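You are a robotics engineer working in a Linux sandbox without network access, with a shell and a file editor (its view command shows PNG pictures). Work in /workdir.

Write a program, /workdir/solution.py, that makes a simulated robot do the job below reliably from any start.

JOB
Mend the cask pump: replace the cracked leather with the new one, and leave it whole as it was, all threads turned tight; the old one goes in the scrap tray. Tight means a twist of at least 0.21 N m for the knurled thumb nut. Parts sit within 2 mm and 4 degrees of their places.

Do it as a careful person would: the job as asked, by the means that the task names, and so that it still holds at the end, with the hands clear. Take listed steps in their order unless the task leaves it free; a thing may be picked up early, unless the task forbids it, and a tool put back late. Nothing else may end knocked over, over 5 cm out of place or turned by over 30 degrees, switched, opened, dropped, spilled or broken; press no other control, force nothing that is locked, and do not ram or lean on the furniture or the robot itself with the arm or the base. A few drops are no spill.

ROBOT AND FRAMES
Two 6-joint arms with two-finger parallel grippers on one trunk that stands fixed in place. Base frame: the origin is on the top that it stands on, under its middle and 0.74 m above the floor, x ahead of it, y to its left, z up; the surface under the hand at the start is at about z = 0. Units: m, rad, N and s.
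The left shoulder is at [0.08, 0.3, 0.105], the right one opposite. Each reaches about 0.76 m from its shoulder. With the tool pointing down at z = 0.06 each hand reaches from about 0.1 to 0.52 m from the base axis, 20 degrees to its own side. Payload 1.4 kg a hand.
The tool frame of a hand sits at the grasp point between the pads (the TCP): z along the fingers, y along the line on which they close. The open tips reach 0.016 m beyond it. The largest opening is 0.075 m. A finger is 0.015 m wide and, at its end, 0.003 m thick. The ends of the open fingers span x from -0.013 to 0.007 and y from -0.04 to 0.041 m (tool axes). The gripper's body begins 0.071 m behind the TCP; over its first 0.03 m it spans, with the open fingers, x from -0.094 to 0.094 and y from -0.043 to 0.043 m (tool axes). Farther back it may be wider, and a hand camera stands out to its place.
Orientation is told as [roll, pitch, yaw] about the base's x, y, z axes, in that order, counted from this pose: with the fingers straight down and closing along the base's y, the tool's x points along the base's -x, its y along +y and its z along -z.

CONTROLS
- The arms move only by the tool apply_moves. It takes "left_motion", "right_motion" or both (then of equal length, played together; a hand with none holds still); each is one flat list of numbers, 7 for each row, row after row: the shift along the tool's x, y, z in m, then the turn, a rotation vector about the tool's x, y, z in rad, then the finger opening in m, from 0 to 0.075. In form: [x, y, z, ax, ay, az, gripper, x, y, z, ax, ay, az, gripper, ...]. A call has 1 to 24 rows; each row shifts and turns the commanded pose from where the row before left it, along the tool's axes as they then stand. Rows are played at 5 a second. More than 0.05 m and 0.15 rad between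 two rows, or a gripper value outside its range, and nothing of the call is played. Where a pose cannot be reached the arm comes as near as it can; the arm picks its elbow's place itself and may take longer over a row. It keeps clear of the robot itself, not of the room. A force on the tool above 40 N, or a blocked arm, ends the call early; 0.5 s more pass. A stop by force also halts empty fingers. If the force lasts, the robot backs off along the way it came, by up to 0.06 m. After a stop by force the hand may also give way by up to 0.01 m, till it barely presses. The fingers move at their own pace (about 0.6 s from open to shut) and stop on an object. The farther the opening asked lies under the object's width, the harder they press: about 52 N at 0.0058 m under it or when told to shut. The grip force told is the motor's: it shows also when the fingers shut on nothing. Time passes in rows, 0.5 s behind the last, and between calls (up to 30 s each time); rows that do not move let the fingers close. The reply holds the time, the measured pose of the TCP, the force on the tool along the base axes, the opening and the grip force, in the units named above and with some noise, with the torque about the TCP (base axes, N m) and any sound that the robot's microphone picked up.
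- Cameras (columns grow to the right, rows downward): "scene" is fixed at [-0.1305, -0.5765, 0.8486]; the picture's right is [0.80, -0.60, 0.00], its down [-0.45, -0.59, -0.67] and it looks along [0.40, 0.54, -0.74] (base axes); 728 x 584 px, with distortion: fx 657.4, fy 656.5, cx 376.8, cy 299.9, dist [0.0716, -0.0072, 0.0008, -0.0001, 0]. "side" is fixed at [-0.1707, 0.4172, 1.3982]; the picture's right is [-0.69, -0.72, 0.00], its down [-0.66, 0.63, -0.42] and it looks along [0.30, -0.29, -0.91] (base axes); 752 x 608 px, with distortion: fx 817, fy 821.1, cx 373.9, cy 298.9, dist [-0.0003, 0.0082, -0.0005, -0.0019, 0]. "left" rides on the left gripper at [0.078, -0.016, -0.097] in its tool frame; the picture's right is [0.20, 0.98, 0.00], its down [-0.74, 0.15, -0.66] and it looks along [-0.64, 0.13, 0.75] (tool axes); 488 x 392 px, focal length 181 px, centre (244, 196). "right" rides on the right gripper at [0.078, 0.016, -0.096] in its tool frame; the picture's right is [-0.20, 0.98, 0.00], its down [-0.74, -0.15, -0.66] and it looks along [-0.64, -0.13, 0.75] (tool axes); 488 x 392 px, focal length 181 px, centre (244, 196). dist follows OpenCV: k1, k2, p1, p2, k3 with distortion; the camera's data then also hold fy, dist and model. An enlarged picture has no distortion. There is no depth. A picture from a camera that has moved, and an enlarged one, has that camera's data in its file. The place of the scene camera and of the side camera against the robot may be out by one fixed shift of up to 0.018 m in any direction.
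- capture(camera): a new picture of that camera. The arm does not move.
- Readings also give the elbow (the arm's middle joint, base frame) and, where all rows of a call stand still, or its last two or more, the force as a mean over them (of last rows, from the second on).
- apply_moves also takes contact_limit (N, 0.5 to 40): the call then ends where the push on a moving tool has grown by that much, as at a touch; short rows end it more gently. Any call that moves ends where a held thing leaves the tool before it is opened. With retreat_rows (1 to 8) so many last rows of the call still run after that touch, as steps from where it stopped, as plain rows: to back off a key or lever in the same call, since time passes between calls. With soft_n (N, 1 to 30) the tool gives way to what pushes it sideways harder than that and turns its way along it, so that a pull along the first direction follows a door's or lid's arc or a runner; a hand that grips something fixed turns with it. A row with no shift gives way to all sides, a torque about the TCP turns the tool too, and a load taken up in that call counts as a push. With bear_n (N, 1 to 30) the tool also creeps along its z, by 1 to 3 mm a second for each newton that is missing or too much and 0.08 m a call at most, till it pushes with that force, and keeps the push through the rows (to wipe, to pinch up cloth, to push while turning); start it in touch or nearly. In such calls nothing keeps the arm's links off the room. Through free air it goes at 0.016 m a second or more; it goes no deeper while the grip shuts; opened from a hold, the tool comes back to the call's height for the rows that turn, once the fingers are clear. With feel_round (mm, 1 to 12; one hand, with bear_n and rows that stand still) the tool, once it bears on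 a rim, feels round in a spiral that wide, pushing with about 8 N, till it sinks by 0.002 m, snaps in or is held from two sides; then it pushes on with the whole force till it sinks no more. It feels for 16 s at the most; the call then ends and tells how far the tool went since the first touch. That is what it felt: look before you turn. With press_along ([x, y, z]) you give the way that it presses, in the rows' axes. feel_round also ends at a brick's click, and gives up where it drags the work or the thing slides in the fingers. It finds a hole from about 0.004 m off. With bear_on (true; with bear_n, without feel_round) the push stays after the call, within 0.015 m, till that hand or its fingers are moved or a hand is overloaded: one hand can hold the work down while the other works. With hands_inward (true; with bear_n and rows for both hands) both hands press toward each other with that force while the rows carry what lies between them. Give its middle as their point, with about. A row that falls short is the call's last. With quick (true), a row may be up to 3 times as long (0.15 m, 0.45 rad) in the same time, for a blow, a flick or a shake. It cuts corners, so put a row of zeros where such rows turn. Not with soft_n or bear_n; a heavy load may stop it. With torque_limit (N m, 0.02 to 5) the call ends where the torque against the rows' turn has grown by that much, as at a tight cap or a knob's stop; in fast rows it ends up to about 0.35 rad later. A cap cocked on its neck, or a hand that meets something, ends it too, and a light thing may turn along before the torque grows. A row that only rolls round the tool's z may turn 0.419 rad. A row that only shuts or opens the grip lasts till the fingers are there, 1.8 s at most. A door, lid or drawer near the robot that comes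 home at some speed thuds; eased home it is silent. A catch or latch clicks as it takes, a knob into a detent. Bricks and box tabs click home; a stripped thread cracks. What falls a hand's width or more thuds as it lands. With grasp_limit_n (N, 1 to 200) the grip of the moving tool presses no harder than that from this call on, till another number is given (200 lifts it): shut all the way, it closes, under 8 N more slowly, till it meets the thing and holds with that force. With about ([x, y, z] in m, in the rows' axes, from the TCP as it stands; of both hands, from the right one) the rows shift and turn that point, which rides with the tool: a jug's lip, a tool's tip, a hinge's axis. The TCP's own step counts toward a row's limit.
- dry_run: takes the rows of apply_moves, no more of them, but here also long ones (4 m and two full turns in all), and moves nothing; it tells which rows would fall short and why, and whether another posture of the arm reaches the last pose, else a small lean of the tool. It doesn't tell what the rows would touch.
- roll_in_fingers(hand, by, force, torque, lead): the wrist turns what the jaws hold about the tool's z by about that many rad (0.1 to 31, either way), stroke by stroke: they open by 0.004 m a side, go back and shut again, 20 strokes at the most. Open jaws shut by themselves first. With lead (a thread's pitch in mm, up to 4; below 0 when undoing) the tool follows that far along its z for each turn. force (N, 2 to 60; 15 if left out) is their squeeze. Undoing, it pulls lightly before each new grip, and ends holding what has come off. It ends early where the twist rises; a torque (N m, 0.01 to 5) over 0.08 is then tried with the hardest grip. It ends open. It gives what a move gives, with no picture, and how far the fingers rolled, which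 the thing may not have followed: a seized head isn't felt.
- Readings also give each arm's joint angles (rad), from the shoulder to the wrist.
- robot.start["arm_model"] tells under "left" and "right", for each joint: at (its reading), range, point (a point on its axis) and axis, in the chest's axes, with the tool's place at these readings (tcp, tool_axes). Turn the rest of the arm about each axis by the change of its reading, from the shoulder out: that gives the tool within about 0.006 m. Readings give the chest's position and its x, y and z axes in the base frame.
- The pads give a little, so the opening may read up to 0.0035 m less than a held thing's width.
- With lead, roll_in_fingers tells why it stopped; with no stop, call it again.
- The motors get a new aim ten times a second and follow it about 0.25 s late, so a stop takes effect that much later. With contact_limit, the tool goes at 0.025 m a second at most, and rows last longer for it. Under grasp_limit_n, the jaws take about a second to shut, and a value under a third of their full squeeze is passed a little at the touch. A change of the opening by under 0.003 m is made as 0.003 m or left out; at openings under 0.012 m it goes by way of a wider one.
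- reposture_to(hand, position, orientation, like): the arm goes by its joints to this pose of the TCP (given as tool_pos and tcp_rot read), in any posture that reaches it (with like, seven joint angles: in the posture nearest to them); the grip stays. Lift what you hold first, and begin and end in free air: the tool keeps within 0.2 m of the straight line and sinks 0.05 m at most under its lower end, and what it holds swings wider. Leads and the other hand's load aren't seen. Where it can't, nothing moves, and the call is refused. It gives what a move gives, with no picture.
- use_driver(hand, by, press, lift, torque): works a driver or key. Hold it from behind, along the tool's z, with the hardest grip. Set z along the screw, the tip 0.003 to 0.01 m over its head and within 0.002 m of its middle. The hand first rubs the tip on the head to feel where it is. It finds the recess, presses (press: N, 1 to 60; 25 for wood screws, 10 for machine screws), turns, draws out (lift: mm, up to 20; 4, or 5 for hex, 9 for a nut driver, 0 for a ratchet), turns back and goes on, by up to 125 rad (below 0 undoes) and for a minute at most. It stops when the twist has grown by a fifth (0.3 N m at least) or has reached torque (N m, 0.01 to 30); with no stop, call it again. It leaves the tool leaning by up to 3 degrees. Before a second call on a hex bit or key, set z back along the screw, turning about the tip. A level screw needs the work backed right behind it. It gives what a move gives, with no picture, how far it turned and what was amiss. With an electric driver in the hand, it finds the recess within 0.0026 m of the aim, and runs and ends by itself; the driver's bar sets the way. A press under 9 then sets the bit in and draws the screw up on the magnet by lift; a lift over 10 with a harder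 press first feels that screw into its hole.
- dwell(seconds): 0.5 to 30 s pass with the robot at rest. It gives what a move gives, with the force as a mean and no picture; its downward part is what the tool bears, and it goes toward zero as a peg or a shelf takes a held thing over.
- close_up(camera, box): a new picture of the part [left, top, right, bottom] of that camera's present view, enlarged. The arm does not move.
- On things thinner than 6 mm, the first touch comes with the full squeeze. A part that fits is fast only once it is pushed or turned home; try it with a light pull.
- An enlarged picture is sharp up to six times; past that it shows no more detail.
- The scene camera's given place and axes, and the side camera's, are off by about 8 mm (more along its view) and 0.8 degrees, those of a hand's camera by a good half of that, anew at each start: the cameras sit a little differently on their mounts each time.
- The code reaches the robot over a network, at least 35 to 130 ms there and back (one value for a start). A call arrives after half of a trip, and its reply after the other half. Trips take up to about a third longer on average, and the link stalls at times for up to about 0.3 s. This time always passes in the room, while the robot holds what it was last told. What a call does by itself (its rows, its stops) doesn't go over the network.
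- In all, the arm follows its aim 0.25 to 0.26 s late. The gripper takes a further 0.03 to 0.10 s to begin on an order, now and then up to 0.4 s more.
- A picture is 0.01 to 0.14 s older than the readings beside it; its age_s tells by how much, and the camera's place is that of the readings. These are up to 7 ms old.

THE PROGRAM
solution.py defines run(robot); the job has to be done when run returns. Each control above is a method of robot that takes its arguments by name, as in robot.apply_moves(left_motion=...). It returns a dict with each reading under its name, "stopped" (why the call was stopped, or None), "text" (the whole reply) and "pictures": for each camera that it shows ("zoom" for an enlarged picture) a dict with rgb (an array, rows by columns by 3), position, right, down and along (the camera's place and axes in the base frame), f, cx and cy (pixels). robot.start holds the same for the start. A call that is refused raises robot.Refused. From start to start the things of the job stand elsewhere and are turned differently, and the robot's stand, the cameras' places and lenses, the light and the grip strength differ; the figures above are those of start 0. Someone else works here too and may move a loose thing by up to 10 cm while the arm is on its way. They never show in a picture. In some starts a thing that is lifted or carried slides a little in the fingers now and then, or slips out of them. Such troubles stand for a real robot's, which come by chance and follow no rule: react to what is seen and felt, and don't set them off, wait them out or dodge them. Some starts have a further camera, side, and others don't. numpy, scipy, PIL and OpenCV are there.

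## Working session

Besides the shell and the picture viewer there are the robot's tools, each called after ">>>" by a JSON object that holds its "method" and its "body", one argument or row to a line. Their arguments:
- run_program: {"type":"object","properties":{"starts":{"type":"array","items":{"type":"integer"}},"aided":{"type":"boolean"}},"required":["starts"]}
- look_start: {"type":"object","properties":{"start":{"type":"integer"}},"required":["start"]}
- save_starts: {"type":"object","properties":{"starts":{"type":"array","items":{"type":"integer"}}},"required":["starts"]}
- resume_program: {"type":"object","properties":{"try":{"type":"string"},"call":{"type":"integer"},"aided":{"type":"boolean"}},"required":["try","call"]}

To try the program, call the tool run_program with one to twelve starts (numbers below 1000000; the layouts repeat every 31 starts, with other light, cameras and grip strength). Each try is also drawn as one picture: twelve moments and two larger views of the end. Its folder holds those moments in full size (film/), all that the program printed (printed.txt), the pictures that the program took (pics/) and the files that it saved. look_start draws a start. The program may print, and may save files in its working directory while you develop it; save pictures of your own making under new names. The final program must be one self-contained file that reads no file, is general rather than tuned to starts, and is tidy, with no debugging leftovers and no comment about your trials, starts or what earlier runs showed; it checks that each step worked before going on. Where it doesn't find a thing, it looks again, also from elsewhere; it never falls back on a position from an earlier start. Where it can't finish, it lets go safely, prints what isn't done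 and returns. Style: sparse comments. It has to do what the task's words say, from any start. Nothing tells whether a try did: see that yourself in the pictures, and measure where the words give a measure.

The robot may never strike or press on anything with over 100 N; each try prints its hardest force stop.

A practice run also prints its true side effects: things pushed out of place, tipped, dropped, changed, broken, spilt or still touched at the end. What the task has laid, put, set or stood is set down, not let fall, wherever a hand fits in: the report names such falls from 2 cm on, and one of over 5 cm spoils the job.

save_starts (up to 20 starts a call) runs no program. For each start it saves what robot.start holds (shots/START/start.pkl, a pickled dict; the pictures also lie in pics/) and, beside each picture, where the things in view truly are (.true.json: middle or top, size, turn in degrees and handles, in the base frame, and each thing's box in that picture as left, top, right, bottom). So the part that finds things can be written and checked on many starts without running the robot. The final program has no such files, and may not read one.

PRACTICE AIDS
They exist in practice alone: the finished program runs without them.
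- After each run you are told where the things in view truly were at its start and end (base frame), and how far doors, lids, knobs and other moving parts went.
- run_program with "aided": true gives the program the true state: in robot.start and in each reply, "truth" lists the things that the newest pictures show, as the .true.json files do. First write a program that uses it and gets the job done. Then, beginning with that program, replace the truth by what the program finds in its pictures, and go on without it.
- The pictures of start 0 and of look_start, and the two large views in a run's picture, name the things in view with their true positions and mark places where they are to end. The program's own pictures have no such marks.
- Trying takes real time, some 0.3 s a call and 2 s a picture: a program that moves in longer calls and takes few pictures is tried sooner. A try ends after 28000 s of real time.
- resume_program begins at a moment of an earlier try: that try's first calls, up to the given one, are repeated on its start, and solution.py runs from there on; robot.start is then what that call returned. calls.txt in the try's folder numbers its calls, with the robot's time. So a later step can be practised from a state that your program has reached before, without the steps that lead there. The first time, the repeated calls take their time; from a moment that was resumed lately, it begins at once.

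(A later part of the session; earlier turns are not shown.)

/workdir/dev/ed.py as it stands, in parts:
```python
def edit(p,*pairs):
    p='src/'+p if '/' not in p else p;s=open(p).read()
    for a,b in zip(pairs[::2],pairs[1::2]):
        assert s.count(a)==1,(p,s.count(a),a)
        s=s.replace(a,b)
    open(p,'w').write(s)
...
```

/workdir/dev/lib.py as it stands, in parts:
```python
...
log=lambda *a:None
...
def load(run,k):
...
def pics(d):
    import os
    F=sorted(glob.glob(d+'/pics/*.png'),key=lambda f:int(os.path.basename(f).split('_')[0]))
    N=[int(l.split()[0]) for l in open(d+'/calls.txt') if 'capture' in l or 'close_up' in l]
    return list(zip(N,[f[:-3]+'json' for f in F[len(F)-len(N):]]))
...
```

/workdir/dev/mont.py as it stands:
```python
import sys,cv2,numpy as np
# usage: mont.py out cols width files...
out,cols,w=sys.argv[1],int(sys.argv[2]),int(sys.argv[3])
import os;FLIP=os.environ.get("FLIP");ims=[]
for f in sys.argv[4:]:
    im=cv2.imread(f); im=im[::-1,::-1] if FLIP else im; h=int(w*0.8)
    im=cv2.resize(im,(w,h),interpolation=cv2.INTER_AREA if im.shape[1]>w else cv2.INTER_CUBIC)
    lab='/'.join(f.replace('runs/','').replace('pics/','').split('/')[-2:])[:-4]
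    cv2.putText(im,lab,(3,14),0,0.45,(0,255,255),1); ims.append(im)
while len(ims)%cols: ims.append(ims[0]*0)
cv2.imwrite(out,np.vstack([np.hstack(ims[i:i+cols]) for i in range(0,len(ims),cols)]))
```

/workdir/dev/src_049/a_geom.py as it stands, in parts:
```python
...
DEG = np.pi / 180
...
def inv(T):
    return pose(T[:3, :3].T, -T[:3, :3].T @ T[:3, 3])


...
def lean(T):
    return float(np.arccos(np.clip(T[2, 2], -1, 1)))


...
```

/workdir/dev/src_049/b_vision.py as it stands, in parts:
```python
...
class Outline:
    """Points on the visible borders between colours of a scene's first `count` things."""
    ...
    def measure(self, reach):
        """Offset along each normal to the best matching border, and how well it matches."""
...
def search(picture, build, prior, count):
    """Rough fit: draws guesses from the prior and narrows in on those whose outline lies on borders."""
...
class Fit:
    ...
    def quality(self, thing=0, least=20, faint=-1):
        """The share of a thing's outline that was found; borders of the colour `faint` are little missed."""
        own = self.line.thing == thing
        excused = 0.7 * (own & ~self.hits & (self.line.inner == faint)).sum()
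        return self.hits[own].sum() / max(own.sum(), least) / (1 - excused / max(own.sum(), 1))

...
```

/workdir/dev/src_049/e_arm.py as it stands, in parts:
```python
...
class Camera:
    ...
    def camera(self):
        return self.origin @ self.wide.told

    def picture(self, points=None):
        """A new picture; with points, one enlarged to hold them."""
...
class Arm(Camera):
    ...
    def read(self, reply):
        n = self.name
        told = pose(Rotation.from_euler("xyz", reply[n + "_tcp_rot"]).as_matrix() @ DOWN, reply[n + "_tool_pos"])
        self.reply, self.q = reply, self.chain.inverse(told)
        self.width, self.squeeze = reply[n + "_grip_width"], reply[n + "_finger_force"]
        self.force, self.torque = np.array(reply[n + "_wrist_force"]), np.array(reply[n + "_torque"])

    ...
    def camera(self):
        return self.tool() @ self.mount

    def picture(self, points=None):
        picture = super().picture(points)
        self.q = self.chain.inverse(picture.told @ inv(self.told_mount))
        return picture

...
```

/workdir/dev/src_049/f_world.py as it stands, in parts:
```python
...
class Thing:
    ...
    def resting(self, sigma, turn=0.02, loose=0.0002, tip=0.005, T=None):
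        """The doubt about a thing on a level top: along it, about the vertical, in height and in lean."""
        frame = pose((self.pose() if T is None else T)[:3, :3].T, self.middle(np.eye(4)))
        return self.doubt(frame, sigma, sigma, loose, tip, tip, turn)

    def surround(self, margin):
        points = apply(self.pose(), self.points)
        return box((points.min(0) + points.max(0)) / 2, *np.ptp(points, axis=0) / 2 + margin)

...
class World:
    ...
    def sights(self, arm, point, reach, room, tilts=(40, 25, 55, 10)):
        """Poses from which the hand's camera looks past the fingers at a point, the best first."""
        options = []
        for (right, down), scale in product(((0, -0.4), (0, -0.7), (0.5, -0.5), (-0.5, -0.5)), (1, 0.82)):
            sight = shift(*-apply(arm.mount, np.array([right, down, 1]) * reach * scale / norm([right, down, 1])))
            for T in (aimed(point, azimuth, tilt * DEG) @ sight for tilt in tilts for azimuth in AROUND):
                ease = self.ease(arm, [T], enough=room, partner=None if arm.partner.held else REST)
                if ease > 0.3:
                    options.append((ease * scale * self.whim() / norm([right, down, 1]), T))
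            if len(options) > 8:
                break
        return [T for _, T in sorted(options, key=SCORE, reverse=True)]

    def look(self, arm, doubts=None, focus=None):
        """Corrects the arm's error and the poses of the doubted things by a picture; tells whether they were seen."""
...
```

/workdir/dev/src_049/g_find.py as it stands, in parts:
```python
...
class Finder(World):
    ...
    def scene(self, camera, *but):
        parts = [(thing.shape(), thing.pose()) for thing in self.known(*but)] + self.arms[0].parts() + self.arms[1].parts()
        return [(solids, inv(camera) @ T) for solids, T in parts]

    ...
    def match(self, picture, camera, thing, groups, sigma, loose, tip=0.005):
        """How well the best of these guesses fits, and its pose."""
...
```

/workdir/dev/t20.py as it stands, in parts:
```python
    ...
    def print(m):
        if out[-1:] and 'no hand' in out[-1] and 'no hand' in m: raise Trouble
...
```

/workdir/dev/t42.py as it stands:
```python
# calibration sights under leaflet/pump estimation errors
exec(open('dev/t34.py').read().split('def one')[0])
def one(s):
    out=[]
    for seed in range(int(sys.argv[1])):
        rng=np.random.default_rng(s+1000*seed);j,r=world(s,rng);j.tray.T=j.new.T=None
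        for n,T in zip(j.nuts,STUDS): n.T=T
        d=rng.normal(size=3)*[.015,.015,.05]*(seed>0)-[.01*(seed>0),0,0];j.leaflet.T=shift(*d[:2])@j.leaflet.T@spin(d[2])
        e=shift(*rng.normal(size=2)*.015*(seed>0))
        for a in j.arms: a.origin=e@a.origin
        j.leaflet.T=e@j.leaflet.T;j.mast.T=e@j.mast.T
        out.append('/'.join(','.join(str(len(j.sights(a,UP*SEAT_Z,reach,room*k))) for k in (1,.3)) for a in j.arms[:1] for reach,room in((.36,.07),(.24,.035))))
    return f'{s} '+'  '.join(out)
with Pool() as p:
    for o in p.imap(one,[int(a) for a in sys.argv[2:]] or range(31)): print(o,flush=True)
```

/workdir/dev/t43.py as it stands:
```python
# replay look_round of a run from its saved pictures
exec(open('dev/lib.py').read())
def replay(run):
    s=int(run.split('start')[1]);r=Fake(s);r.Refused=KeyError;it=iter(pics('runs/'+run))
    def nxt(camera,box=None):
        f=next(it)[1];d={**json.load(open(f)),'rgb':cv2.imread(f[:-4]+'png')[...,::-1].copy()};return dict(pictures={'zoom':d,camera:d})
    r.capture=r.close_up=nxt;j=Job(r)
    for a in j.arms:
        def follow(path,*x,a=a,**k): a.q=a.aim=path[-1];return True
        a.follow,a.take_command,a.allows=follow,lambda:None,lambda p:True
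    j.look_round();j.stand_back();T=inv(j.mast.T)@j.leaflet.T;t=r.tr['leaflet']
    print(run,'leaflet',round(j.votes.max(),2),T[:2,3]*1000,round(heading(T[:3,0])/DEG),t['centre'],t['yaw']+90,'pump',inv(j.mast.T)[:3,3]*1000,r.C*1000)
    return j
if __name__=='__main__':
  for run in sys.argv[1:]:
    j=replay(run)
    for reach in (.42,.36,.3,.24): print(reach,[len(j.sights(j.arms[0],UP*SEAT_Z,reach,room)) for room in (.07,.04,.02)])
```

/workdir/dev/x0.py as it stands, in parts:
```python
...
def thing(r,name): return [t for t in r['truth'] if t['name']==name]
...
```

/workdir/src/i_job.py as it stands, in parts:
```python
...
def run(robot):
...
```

```bash
cd /workdir && python - <<'E'
exec(open('dev/ed.py').read())
edit('f_world.py','''        options = []
        for (right, down), scale in product(((0, -0.4), (0, -0.7), (0.5, -0.5), (-0.5, -0.5)), (1, 0.82)):
''','''        options, ways = [], ((0, -0.4), (0, -0.7), (0.5, -0.5), (-0.5, -0.5))
        for (right, down), scale in (*product(ways, (1, 0.82)), *product(ways, (0.7, 0.6))):
''')
E
export OMP_NUM_THREADS=1 OPENBLAS_NUM_THREADS=1; python dev/t42.py 14 3 12 25; ls runs/049_start2248/film; python dev/mont.py /tmp/m.png 4 400 runs/049_start2248/film/*
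```

```text
3 12,14/12,10  9,16/9,12  11,11/9,10  12,9/15,15  9,10/9,11  9,11/10,13  9,9/12,11  10,12/13,13  9,9/11,11  9,15/10,10  12,13/12,13  12,14/9,11  10,9/16,16  6,10/11,14
12 11,14/10,9  10,10/13,12  9,11/10,10  9,10/9,12  4,10/10,13  9,12/12,14  10,13/13,15  9,11/9,10  11,9/9,15  5,10/10,15  9,10/10,10  12,10/9,9  10,13/12,10  9,14/11,10
25 10,16/11,9  9,11/9,15  2,11/10,12  9,12/11,13  1,10/9,12  10,11/9,13  3,9/10,10  10,13/10,10  10,16/12,12  11,10/9,12  10,11/9,9  10,16/11,11  9,11/9,12  9,15/12,9
00_0s.png
01_69s.png
02_151s.png
03_291s.png
04_551s.png
05_756s.png
06_938s.png
07_1285s.png
08_1762s.png
09_2173s.png
10_2536s.png
11_2868s.png
```

View /tmp/m.png

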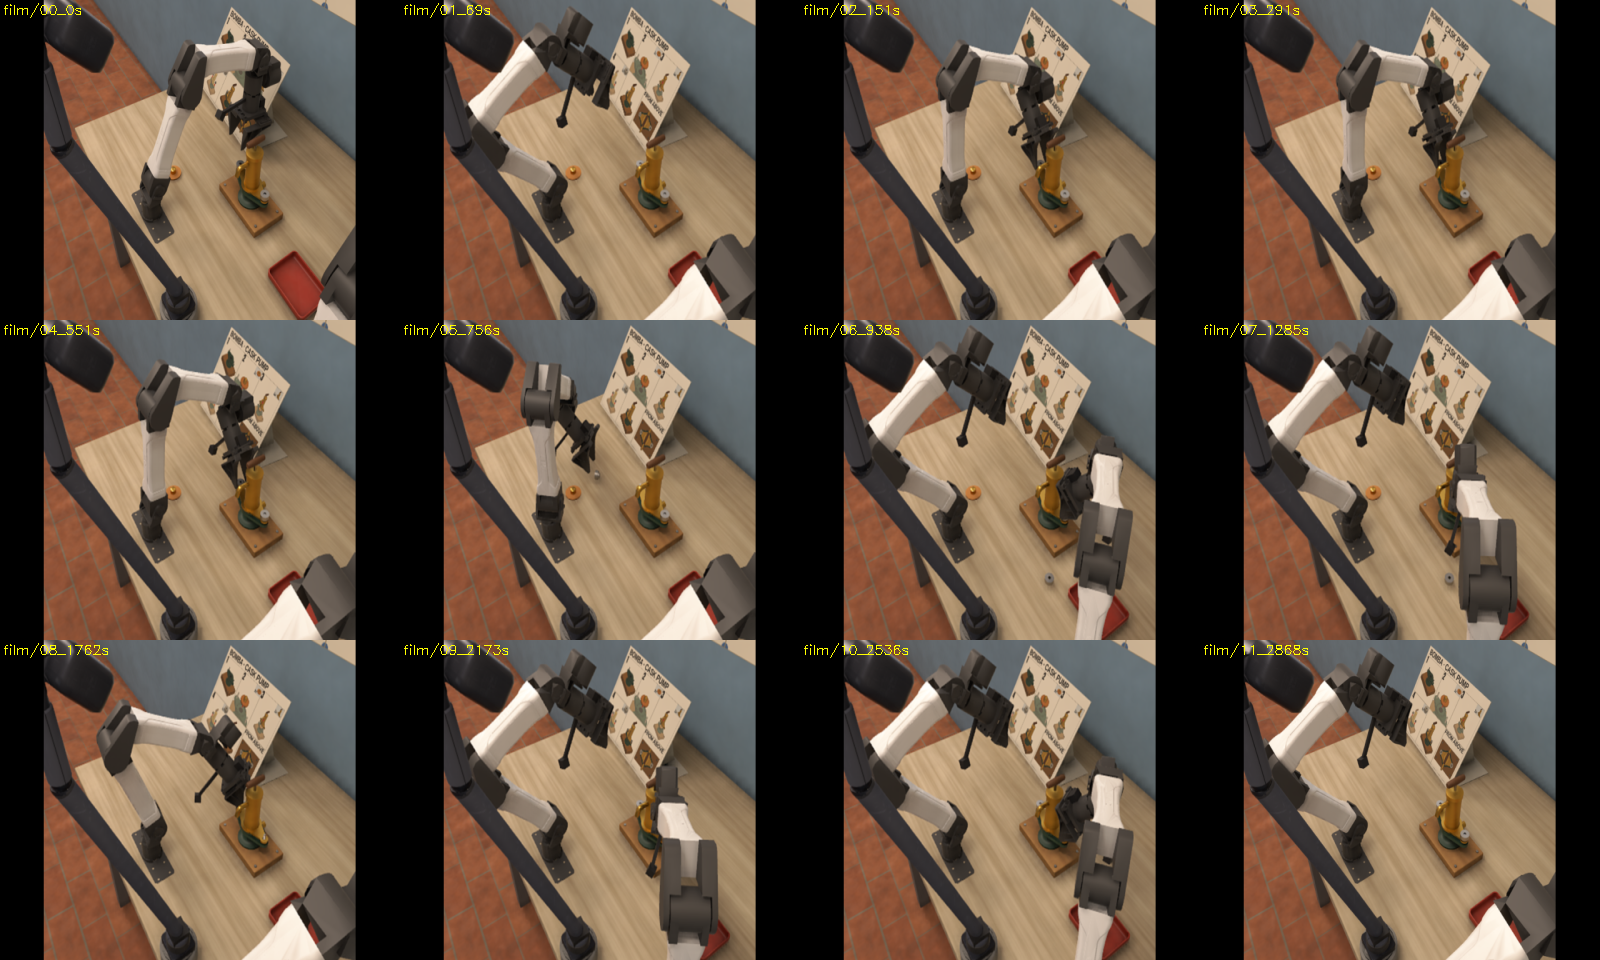

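```bash
cd /workdir && python - <<'E'
import cv2,glob,numpy as np
F=sorted(glob.glob('runs/049_start2248/film/*'));im=[cv2.imread(f,0) for f in F];h,w=im[0].shape
k=w/312
x0,x1,y0,y1=[int(v*k) for v in (272-44,295-44,45,85)]
a=im[5][y0:y1,x0:x1]
for f,b in zip(F,im):
    r=cv2.matchTemplate(cv2.resize(b[y0-6:y1+6,x0-6:x1+6],None,fx=4,fy=4),cv2.resize(a,None,fx=4,fy=4),cv2.TM_CCOEFF_NORMED);m=cv2.minMaxLoc(r)
    print(f.split('/')[-1],np.array(m[3])/4-6,round(m[1],2))
E
python dev/t20.py plain 0 16 7 14 | cut -c1-250
```

```text
00_0s.png [6.   4.75] 0.97
01_69s.png [0.5 1. ] 0.99
02_151s.png [0.25 0.75] 0.99
03_291s.png [0.25 0.75] 0.99
04_551s.png [0.25 0.75] 0.99
05_756s.png [0. 0.] 1.0
06_938s.png [1.5 5.5] 0.6
07_1285s.png [0. 0.] 1.0
08_1762s.png [0. 0.] 1.0
09_2173s.png [0. 0.] 1.0
10_2536s.png [2.5 6. ] 0.6
11_2868s.png [-1.   -0.25] 0.99
16 ok 16s 0.5 put/lower/move new leather vs pump's foot | strokes L 45 -85 -40 6.9; strokes R 45 40 115 10.4; barrel L 0.99 -30 65; cracked L 0.63 -30 40; new L 0.44 122 40; barrel L 0.94 -41 65; nut L 0.86 -72 45; nut R 0.77 31 45
7 ok 22s 0.5 put/lower/move new leather vs pump's foot | strokes L 45 -95 -40 8.4; strokes R 45 40 115 11.5; barrel L 0.96 -30 55; cracked L 0.48 -30 40; new R 0.48 -10 40; barrel L 0.93 -21 45; nut L 0.86 -52 45; nut R 0.84 41 45
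14 ok 16s 0.5 put/lower/move new leather vs pump's foot | strokes L 45 -85 -40 6.9; strokes R 45 40 115 10.4; barrel L 0.99 -30 65; cracked L 0.62 -30 40; new L 0.66 -158 40; barrel L 0.93 -41 65; nut L 0.87 -72 45; nut R 0.77 31 45
```

```bash
cd /workdir && python - <<'E'
import cv2,glob,numpy as np
F=sorted(glob.glob('runs/049_start2248/film/*'));im=[cv2.imread(f) for f in F];print(im[0].shape)
c=lambda a:cv2.resize(a[0:230,130:360],None,fx=1.7,fy=1.7)
d=[c(np.clip(cv2.absdiff(a,b).astype(int)*4,0,255).astype(np.uint8)) for a,b in zip(im,im[1:])]+[c(im[8])]
for k,x in enumerate(d[:-1]): cv2.putText(x,F[k].split('_')[-1][:-4]+'-'+F[k+1].split('_')[-1][:-4],(5,380),0,.7,(0,255,255),2)
cv2.imwrite('/tmp/m.png',np.vstack([np.hstack(d[i:i+4]) for i in (0,4,8)]))
E
```

```text
(400, 640, 3)
```

View /tmp/m.png

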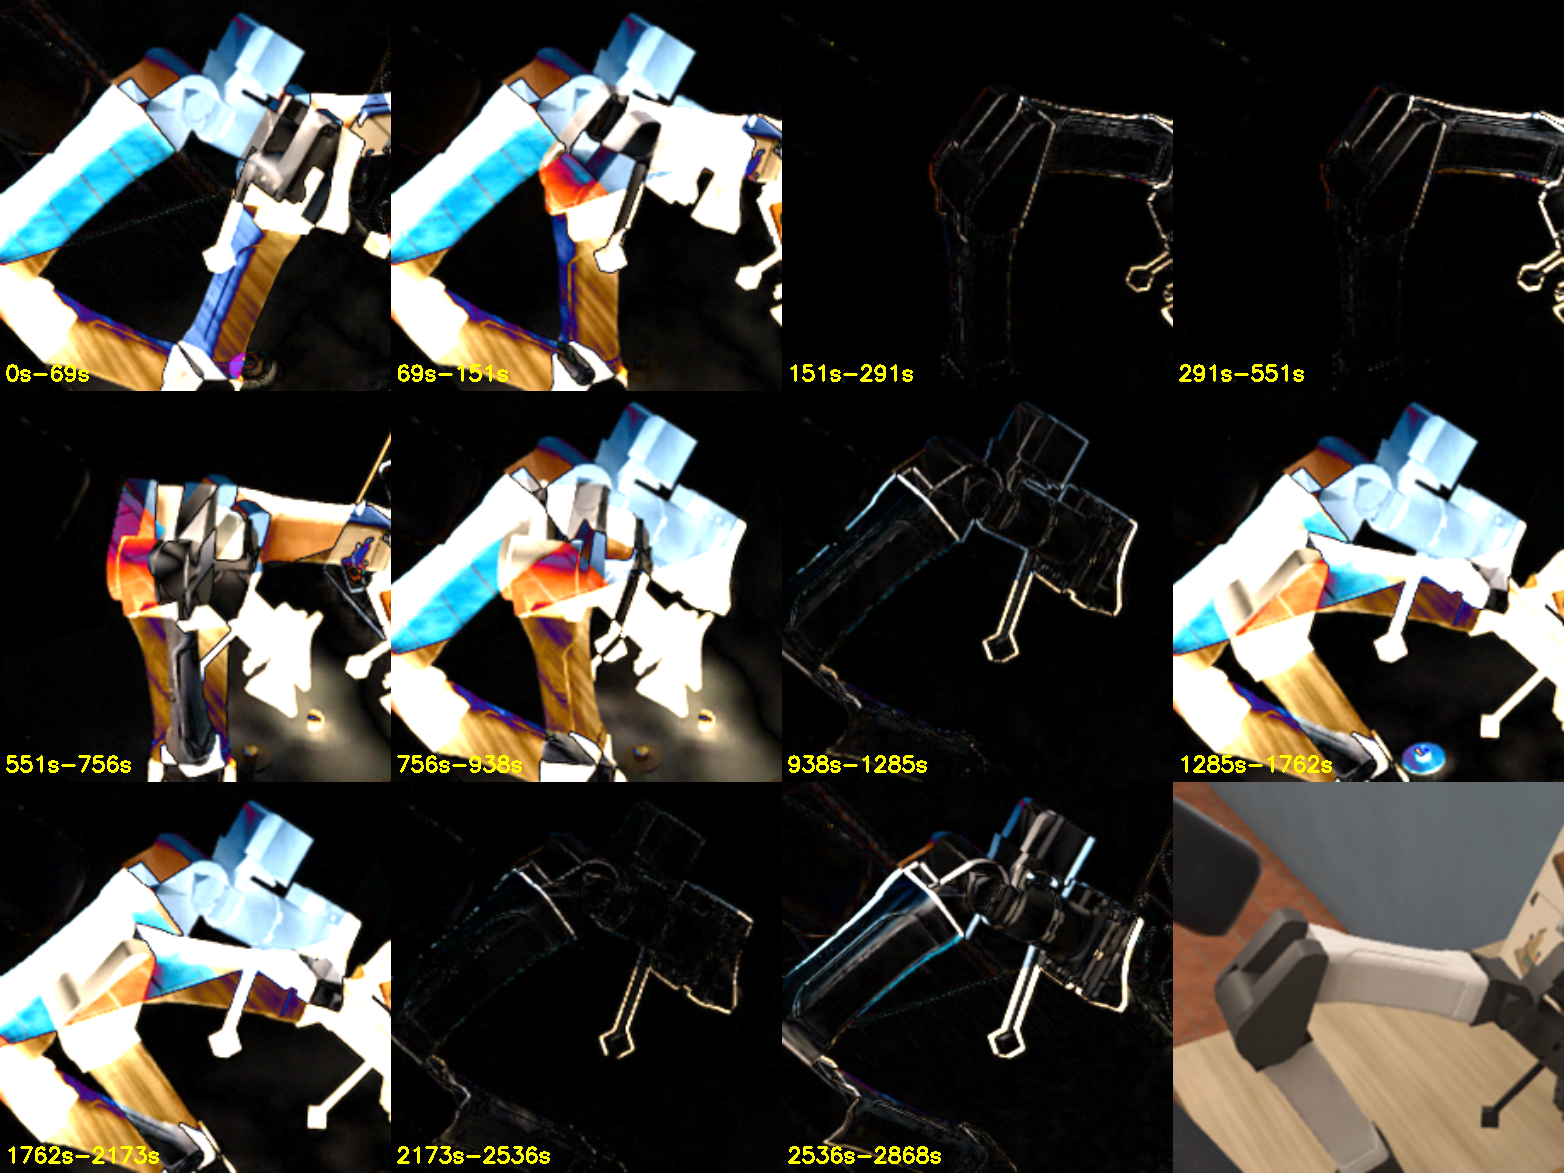

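```bash
cd /workdir && python - <<'E'
exec(open('dev/lib.py').read())
import subprocess
F=sorted(glob.glob('runs/049_start2248/film/*'));im=[cv2.imread(f) for f in F]
print([(f.split('_')[-1][:-4],round(float(cv2.absdiff(a,b)[40:110,440:505].mean()),1)) for f,a,b in zip(F[1:],im,im[1:])])
T={int(l.split()[0]):float(l.split()[1]) for l in open('runs/049_start2248/calls.txt')}
P=[(n,f) for n,f in pics('runs/049_start2248') if 620<T[n]<760]
print([(n,T[n]) for n,f in P])
subprocess.run(['python','dev/mont.py','/tmp/m.png','4','390']+[f[:-4]+'png' for n,f in P[-12:]])
E
```

```text
[('69s', 8.7), ('151s', 0.3), ('291s', 0.1), ('551s', 0.0), ('756s', 4.3), ('938s', 0.7), ('1285s', 0.2), ('1762s', 0.7), ('2173s', 0.7), ('2536s', 0.2), ('2868s', 1.2)]
[(412, 626.1), (417, 633.4), (422, 640.0), (427, 647.1), (438, 665.9), (439, 666.2), (440, 666.6), (443, 671.2), (444, 671.5), (445, 674.7), (446, 678.5), (447, 682.2), (448, 685.3), (449, 688.8), (450, 689.0), (454, 700.0), (457, 711.8), (460, 713.4), (462, 715.5), (473, 732.4), (476, 734.6), (478, 736.1), (485, 744.6), (488, 756.5), (491, 758.8)]
```

View /tmp/m.png

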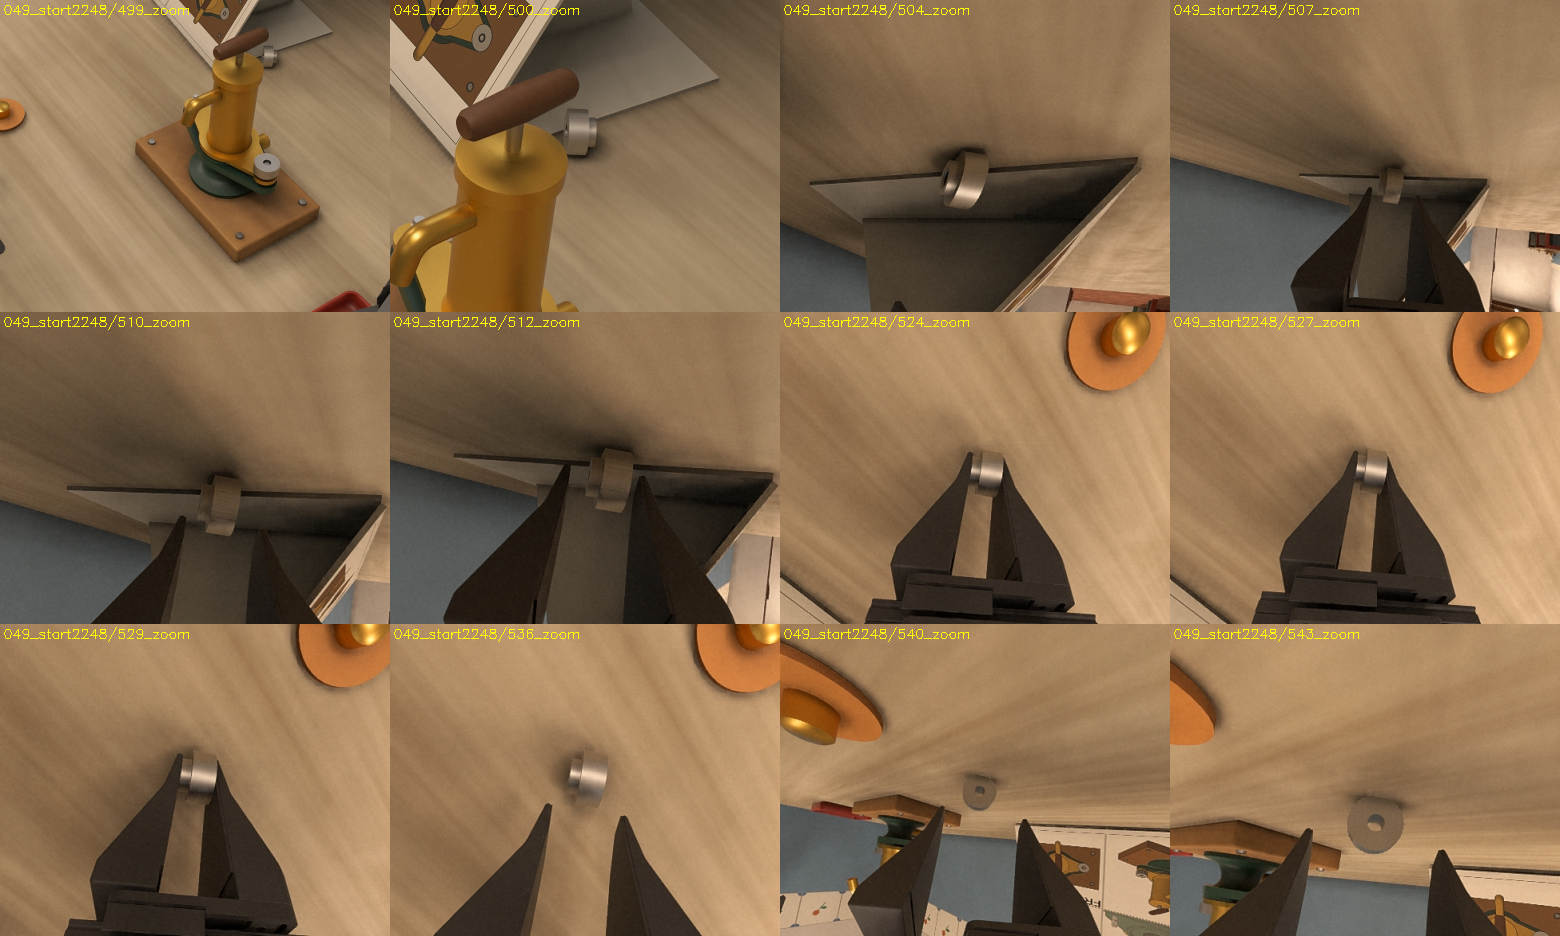

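```bash
cd /workdir && python - <<'E'
import re,glob
for f in sorted(glob.glob('runs/048_*/log.txt')):
    L=open(f).read().split('STEP 7')[1].split('\n');tw=[];cur=[]
    for l in L:
        m=re.search(r'twist (\S+)',l)
        if m: cur.append(m[1].lstrip('0'))
        elif 'look' in l and cur: tw.append(cur);cur=[]
    if cur: tw.append(cur)
    print(f[14:17],' | '.join(' '.join(t[-6:]) for t in tw[-4:]))
E
python - <<'E'
exec(open('/workdir/dev/lib.py').read())
import subprocess
T={int(l.split()[0]):float(l.split()[1]) for l in open('runs/049_start1031/calls.txt')}
P=[]
for n,f in pics('runs/049_start1031'):
    if 600<n<900:
        im=cv2.imread(f[:-4]+'png').astype(int);b,g,r=im[...,0],im[...,1],im[...,2]
        P.append((n,f))
print([n for n,f in P])
subprocess.run(['python','dev/mont.py','/tmp/m.png','8','200']+[f[:-4]+'png' for n,f in P[:48]])
E
```

```text
124 .32 .34 .31 .5 | .11 .08 .08 .08 .08 .83 | .15 -0.02 .91 | 1.0
125 .37 .46 .53 | .05 .05 .06 .5 | .19 .03 .82 | .5
126 .16 .38 .86 | .09 .07 .05 .26 .14 .61 | .15 .17 .92 | .3 .01 .27 .99
127 .06 .08 .04 .07 .44 .76 | .52 | .68 | .73
128 .34 .76 | .06 .45 .39 .22 .13 .76 | .13 .82 | .02 .48
129 .62 | .72 | .64 | .81
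133 .13 .61 | .06 .05 .06 .09 .49 .63 | -0.07 .69 | .68
134 .06 -0.0 .06 .07 .09 .59 | .41 .28 -0.03 .47 .9 | .2 -0.02 .67 | .48 .31 .15 .16 .92
135 .37 .55 | .07 .09 .53 | .22 .64 | .07 .61
137 .1 .1 .06 .06 .06 .08 | .05 .09 .03 .09 .51 | .77 | .0 .55
139 .14 .77 | .05 .06 .07 .09 .09 .61 | .01 .62 | .51
[601, 609, 620, 628, 637, 649, 660, 671, 680, 692, 700, 704, 713, 717, 719, 724, 727, 730, 732, 740, 742, 749, 752, 755, 757, 767, 770, 771, 774, 776, 782, 803, 806, 808, 817, 820, 822, 833, 838, 839, 840, 843, 844, 845, 846, 849, 854, 857, 859, 865, 867, 879, 884, 885, 886, 889, 892, 894]
```

View /tmp/m.png

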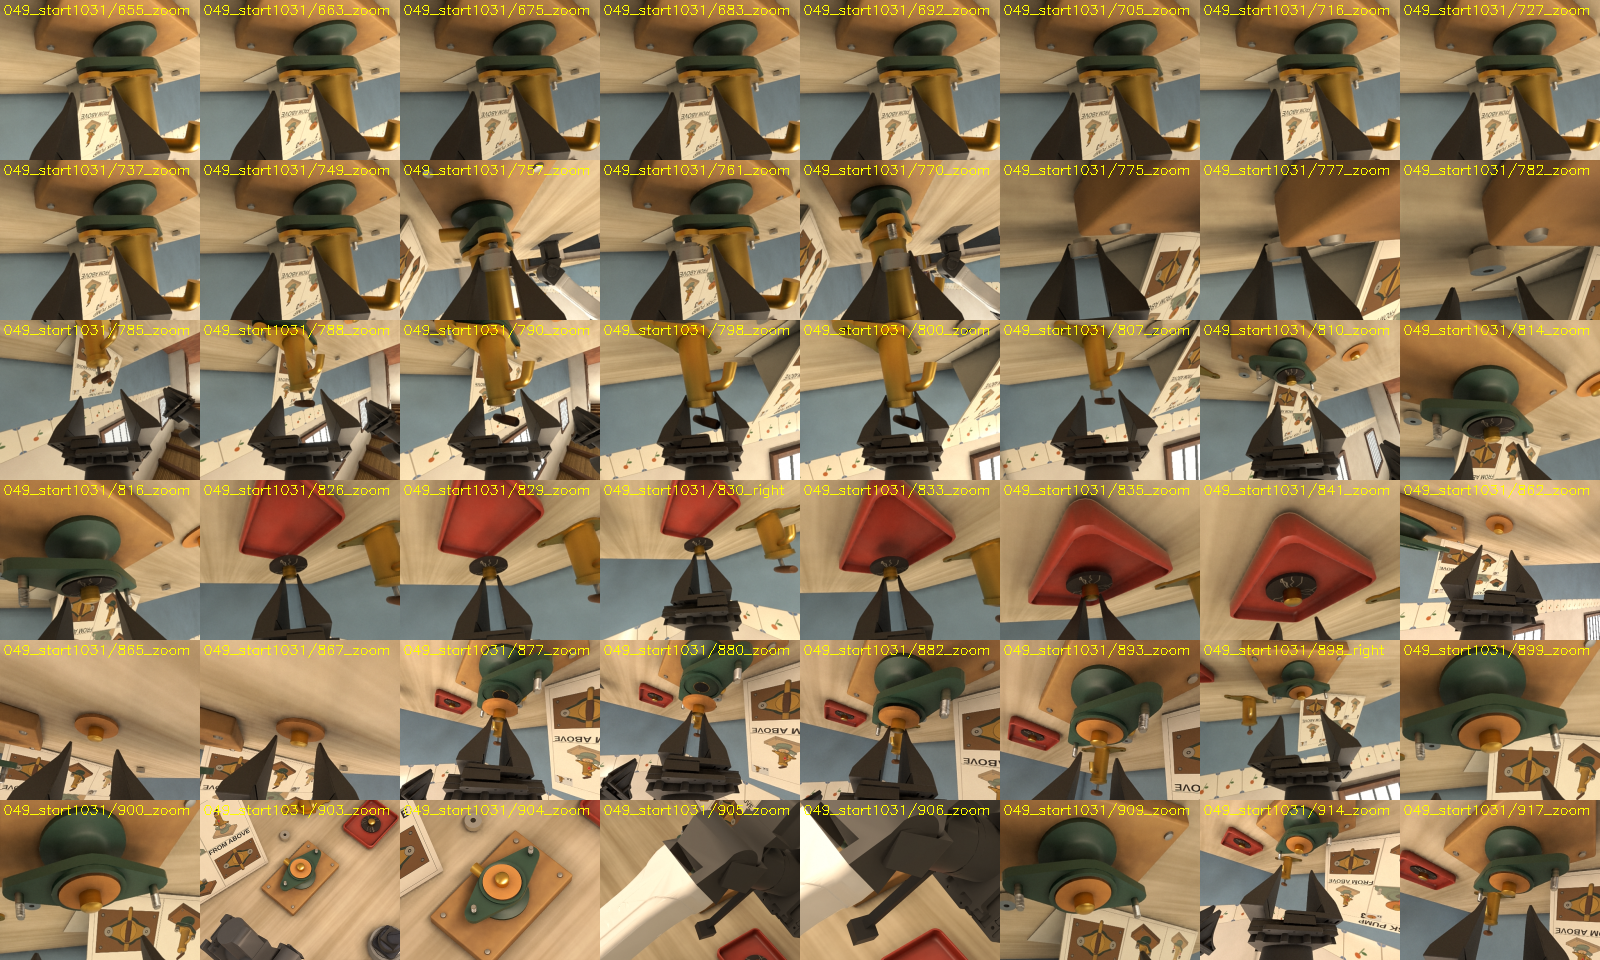

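>>> {"method": "save_starts", "body": {
  "starts": [1031]
}}

```text
shots/1031: start.pkl, pics/000_scene.true.json, pics/000_right.true.json, pics/000_left.true.json, pics/000_side.true.json
```

```bash
cd /workdir && cat > /tmp/a.py <<'E'
exec(open('dev/t43.py').read().split("if __name__")[0])
run='049_start1031';j=replay(run);P=dict(pics('runs/'+run));a=j.arms[0];r=a.robot
def use(n):
    def nxt(camera,box=None):
        f=P[n];d={**json.load(open(f)),'rgb':cv2.imread(f[:-4]+'png')[...,::-1].copy()};return dict(pictures={'zoom':d,camera:d})
    r.capture=r.close_up=nxt
def log_look(arm,fit,doubts,seen): print('look',seen,[round(fit.quality(k),2) for k in range(1+len(doubts))])
ims=[]
def log_match(picture,camera,thing,best):
    q,T=best;print('match',round(q,2),T[:3,3]*1000,lean(T)/DEG)
    l=Outline(picture,[(thing.solids,inv(camera)@T),*j.scene(camera,thing)],1);o,g=l.measure(2)
    im=cv2.resize(picture.rgb[...,::-1],None,fx=1.6,fy=1.6)
    for uv,h in zip(l.uv,(abs(o)<1.3)&(g>.2)): cv2.circle(im,tuple(((uv+.5)*1.6).astype(int).tolist()),1,(0,255,0) if h else (0,0,255),-1)
    ims.append(im[::-1,::-1])
for n in [n for n in P if 24<n<36][:2]: use(n);j.look(a,{j.barrel:j.barrel.resting(.0005,.005)})
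for t in (j.barrel,*j.nuts): t.T=None
t=j.new;t.T=t.homes[0]
use(838);j.look(a)
for n,(sigma,loose,tip) in zip((839,840),((0.002,0.002,0.03),(0.008,0.004,0.15))):
    use(n);p=a.picture(t.surround(.03));j.match(p,a.camera(),t,[t.homes],sigma,loose,tip)
j.look(a,{t:t.resting(.002,.02,.002,.02)},t.surround(.04));print(t.T[:3,3]*1000,lean(t.T)/DEG)
cv2.imwrite('/tmp/m.png',np.hstack(ims))
E
python /tmp/a.py; grep -h -A4 "STEP 5" runs/048_*/log.txt | grep "match new" | cut -c1-150;  grep -h -B1 "STEP 5" runs/048_*/log.txt | grep look | cut -c40-190
```

```text
049_start1031 leaflet 3.32 [545.8 211.1] -12 [0.553, 0.204, 0.133] -14.0 pump [312.6  -3.3   0. ] [307.   0.   0.]
look False [np.float64(0.0), np.float64(0.0)]
look False [np.float64(0.0), np.float64(0.0)]
look True [np.float64(0.96)]
match 0.69 [ 0.1  0.3 70.4] 0.11418406166558087
match 0.67 [ 0.2  0.4 70.4] 0.18130207764797834
look True [np.float64(0.94), np.float64(0.92)]
[ 0.2  0.3 70.4] 0.027667016551545617
[882 1233s] match new leather from [-167.   -30.4  171.5] q0.71 at [-0.2 -0.6 69.7] lean 0 yaw -1  err[ 0.9 -0.6 -0.5] true tilt 0
[877 1287s] match new leather from [-93.6 141.  173.3] q0.73 at [-0.6 -0.4 70.2] lean 0 yaw 0  err[ 0.4 -0.4 -0.1] true tilt 0
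[791 1139s] match new leather from [-54.8 157.6 172.7] q0.77 at [ 0.   0.5 69.7] lean 0 yaw -0  err[ 0.  -0.5 -0.6] true tilt 0
[951 1380s] match new leather from [-95.  138.7 172.1] q0.76 at [-0.7 -0.  69.9] lean 0 yaw -0  err[ 0.3 -0.  -0.4] true tilt 0
[861 1309s] match new leather from [-12.9 167.3 173.8] q0.76 at [-0.9 -0.3 70. ] lean 0 yaw 1  err[ 0.1  0.7 -0.3] true tilt 0
[758 1111s] match new leather from [-93.7 138.7 172.7] q0.80 at [-0.5  0.4 69.8] lean 0 yaw -0  err[ 0.5 -0.5 -0.4] true tilt 0
[813 1224s] match new leather from [-55.9 159.8 173.2] q0.77 at [-0.2  0.4 70. ] lean 0 yaw -0  err[-0.2 -0.5 -0.3] true tilt 0
[809 1158s] match new leather from [-55.6 157.8 172.6] q0.75 at [-0.6 -0.3 70. ] lean 0 yaw -1  err[ 0.4 -0.3 -0.2] true tilt 0
[819 1203s] match new leather from [-54.9 159.5 172.6] q0.71 at [ 0.8  0.6 70.1] lean 0 yaw -1  err[ 0.8 -0.4 -0.2] true tilt 0
[805 1152s] match new leather from [-58.1 160.2 170.7] q0.73 at [ 1.1  0.5 69.9] lean 0 yaw -0  err[ 0.1 -0.5 -0.3] true tilt 0
[824 1226s] match new leather from [-12.9 167.8 171.8] q0.75 at [-1.7 -1.4 72.1] lean 3 yaw -1  err[-0.4  1.  -0.1] true tilt 4
0.2 -0.4]  | new leather q0.92/61 d[ 0.2 -1.1 -0.4  4.  -1.2  0.3] at[-0.3  0.6 69.6] lean 0.2 err[ 0.6  0.6 -0.7] true tilt 0
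0.3 -0.1]  | new leather q0.89/62 d[-1.  -0.1  0.  -2.1 -0.5  0.2] at[-0.5 -0.6 70. ] lean 0.1 err[ 0.5 -0.5 -0.2] true tilt 0
0.  -0.4]  | new leather q0.88/60 d[-0.3  0.3  0.1  0.4 -1.3  0.2] at[-0.1  0.8 70.1] lean 0.1 err[-0.2 -0.1 -0.1] true tilt 0
0.3  0.1]  | new leather q0.86/58 d[-0.6  1.1 -0.3 -2.2 -7.4 -0.2] at[ 0.1  0.6 69.7] lean 0.4 err[ 1.   0.6 -0.6] true tilt 0
0.9 -0.7]  | new leather q0.95/55 d[-0.5  0.6 -0.1 -0.1 -2.   0.3] at[-0.4 -0.9 69.9] lean 0.1 err[ 0.6  0.1 -0.4] true tilt 0
1.  -0.4]  | new leather q0.89/72 d[-0.6  0.1  0.1 -3.3 -5.4  0.6] at[-0.7  0.8 70.1] lean 0.4 err[ 0.2 -0.2 -0.2] true tilt 0
0.4 -0. ]  | new leather q0.91/67 d[-0.5  0.1  0.2 -3.  -3.4 -0. ] at[-0.1  0.6 70.2] lean 0.3 err[-0.2 -0.3 -0.1] true tilt 0
0.2 -0.2]  | new leather q0.90/58 d[ 0.  -0.1  0.   2.4 -2.1  0.3] at[-0.6 -0.4 70. ] lean 0.2 err[ 0.4 -0.4 -0.2] true tilt 0
0.  -0.2]  | new leather q0.89/54 d[-0.2  0.5  0.2  0.9 -1.5 -0. ] at[ 0.4  0.7 70.2] lean 0.1 err[ 0.4 -0.3 -0.1] true tilt 0
0.5 -0.2]  | new leather q0.96/50 d[-0.7 -0.1 -0.3 -0.5 -2.6 -0. ] at[ 1.4 -0.1 69.7] lean 0.2 err[ 0.4 -1.1 -0.5] true tilt 0
0.1 -0.7]  | new leather q0.73/55 d[ -0.    0.7   0.9 -20.4  -1.7  -0.5] at[ 0.2  0.5 70.9] lean 1.2 err[ 1.3  2.7 -1.4] true tilt 4
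```

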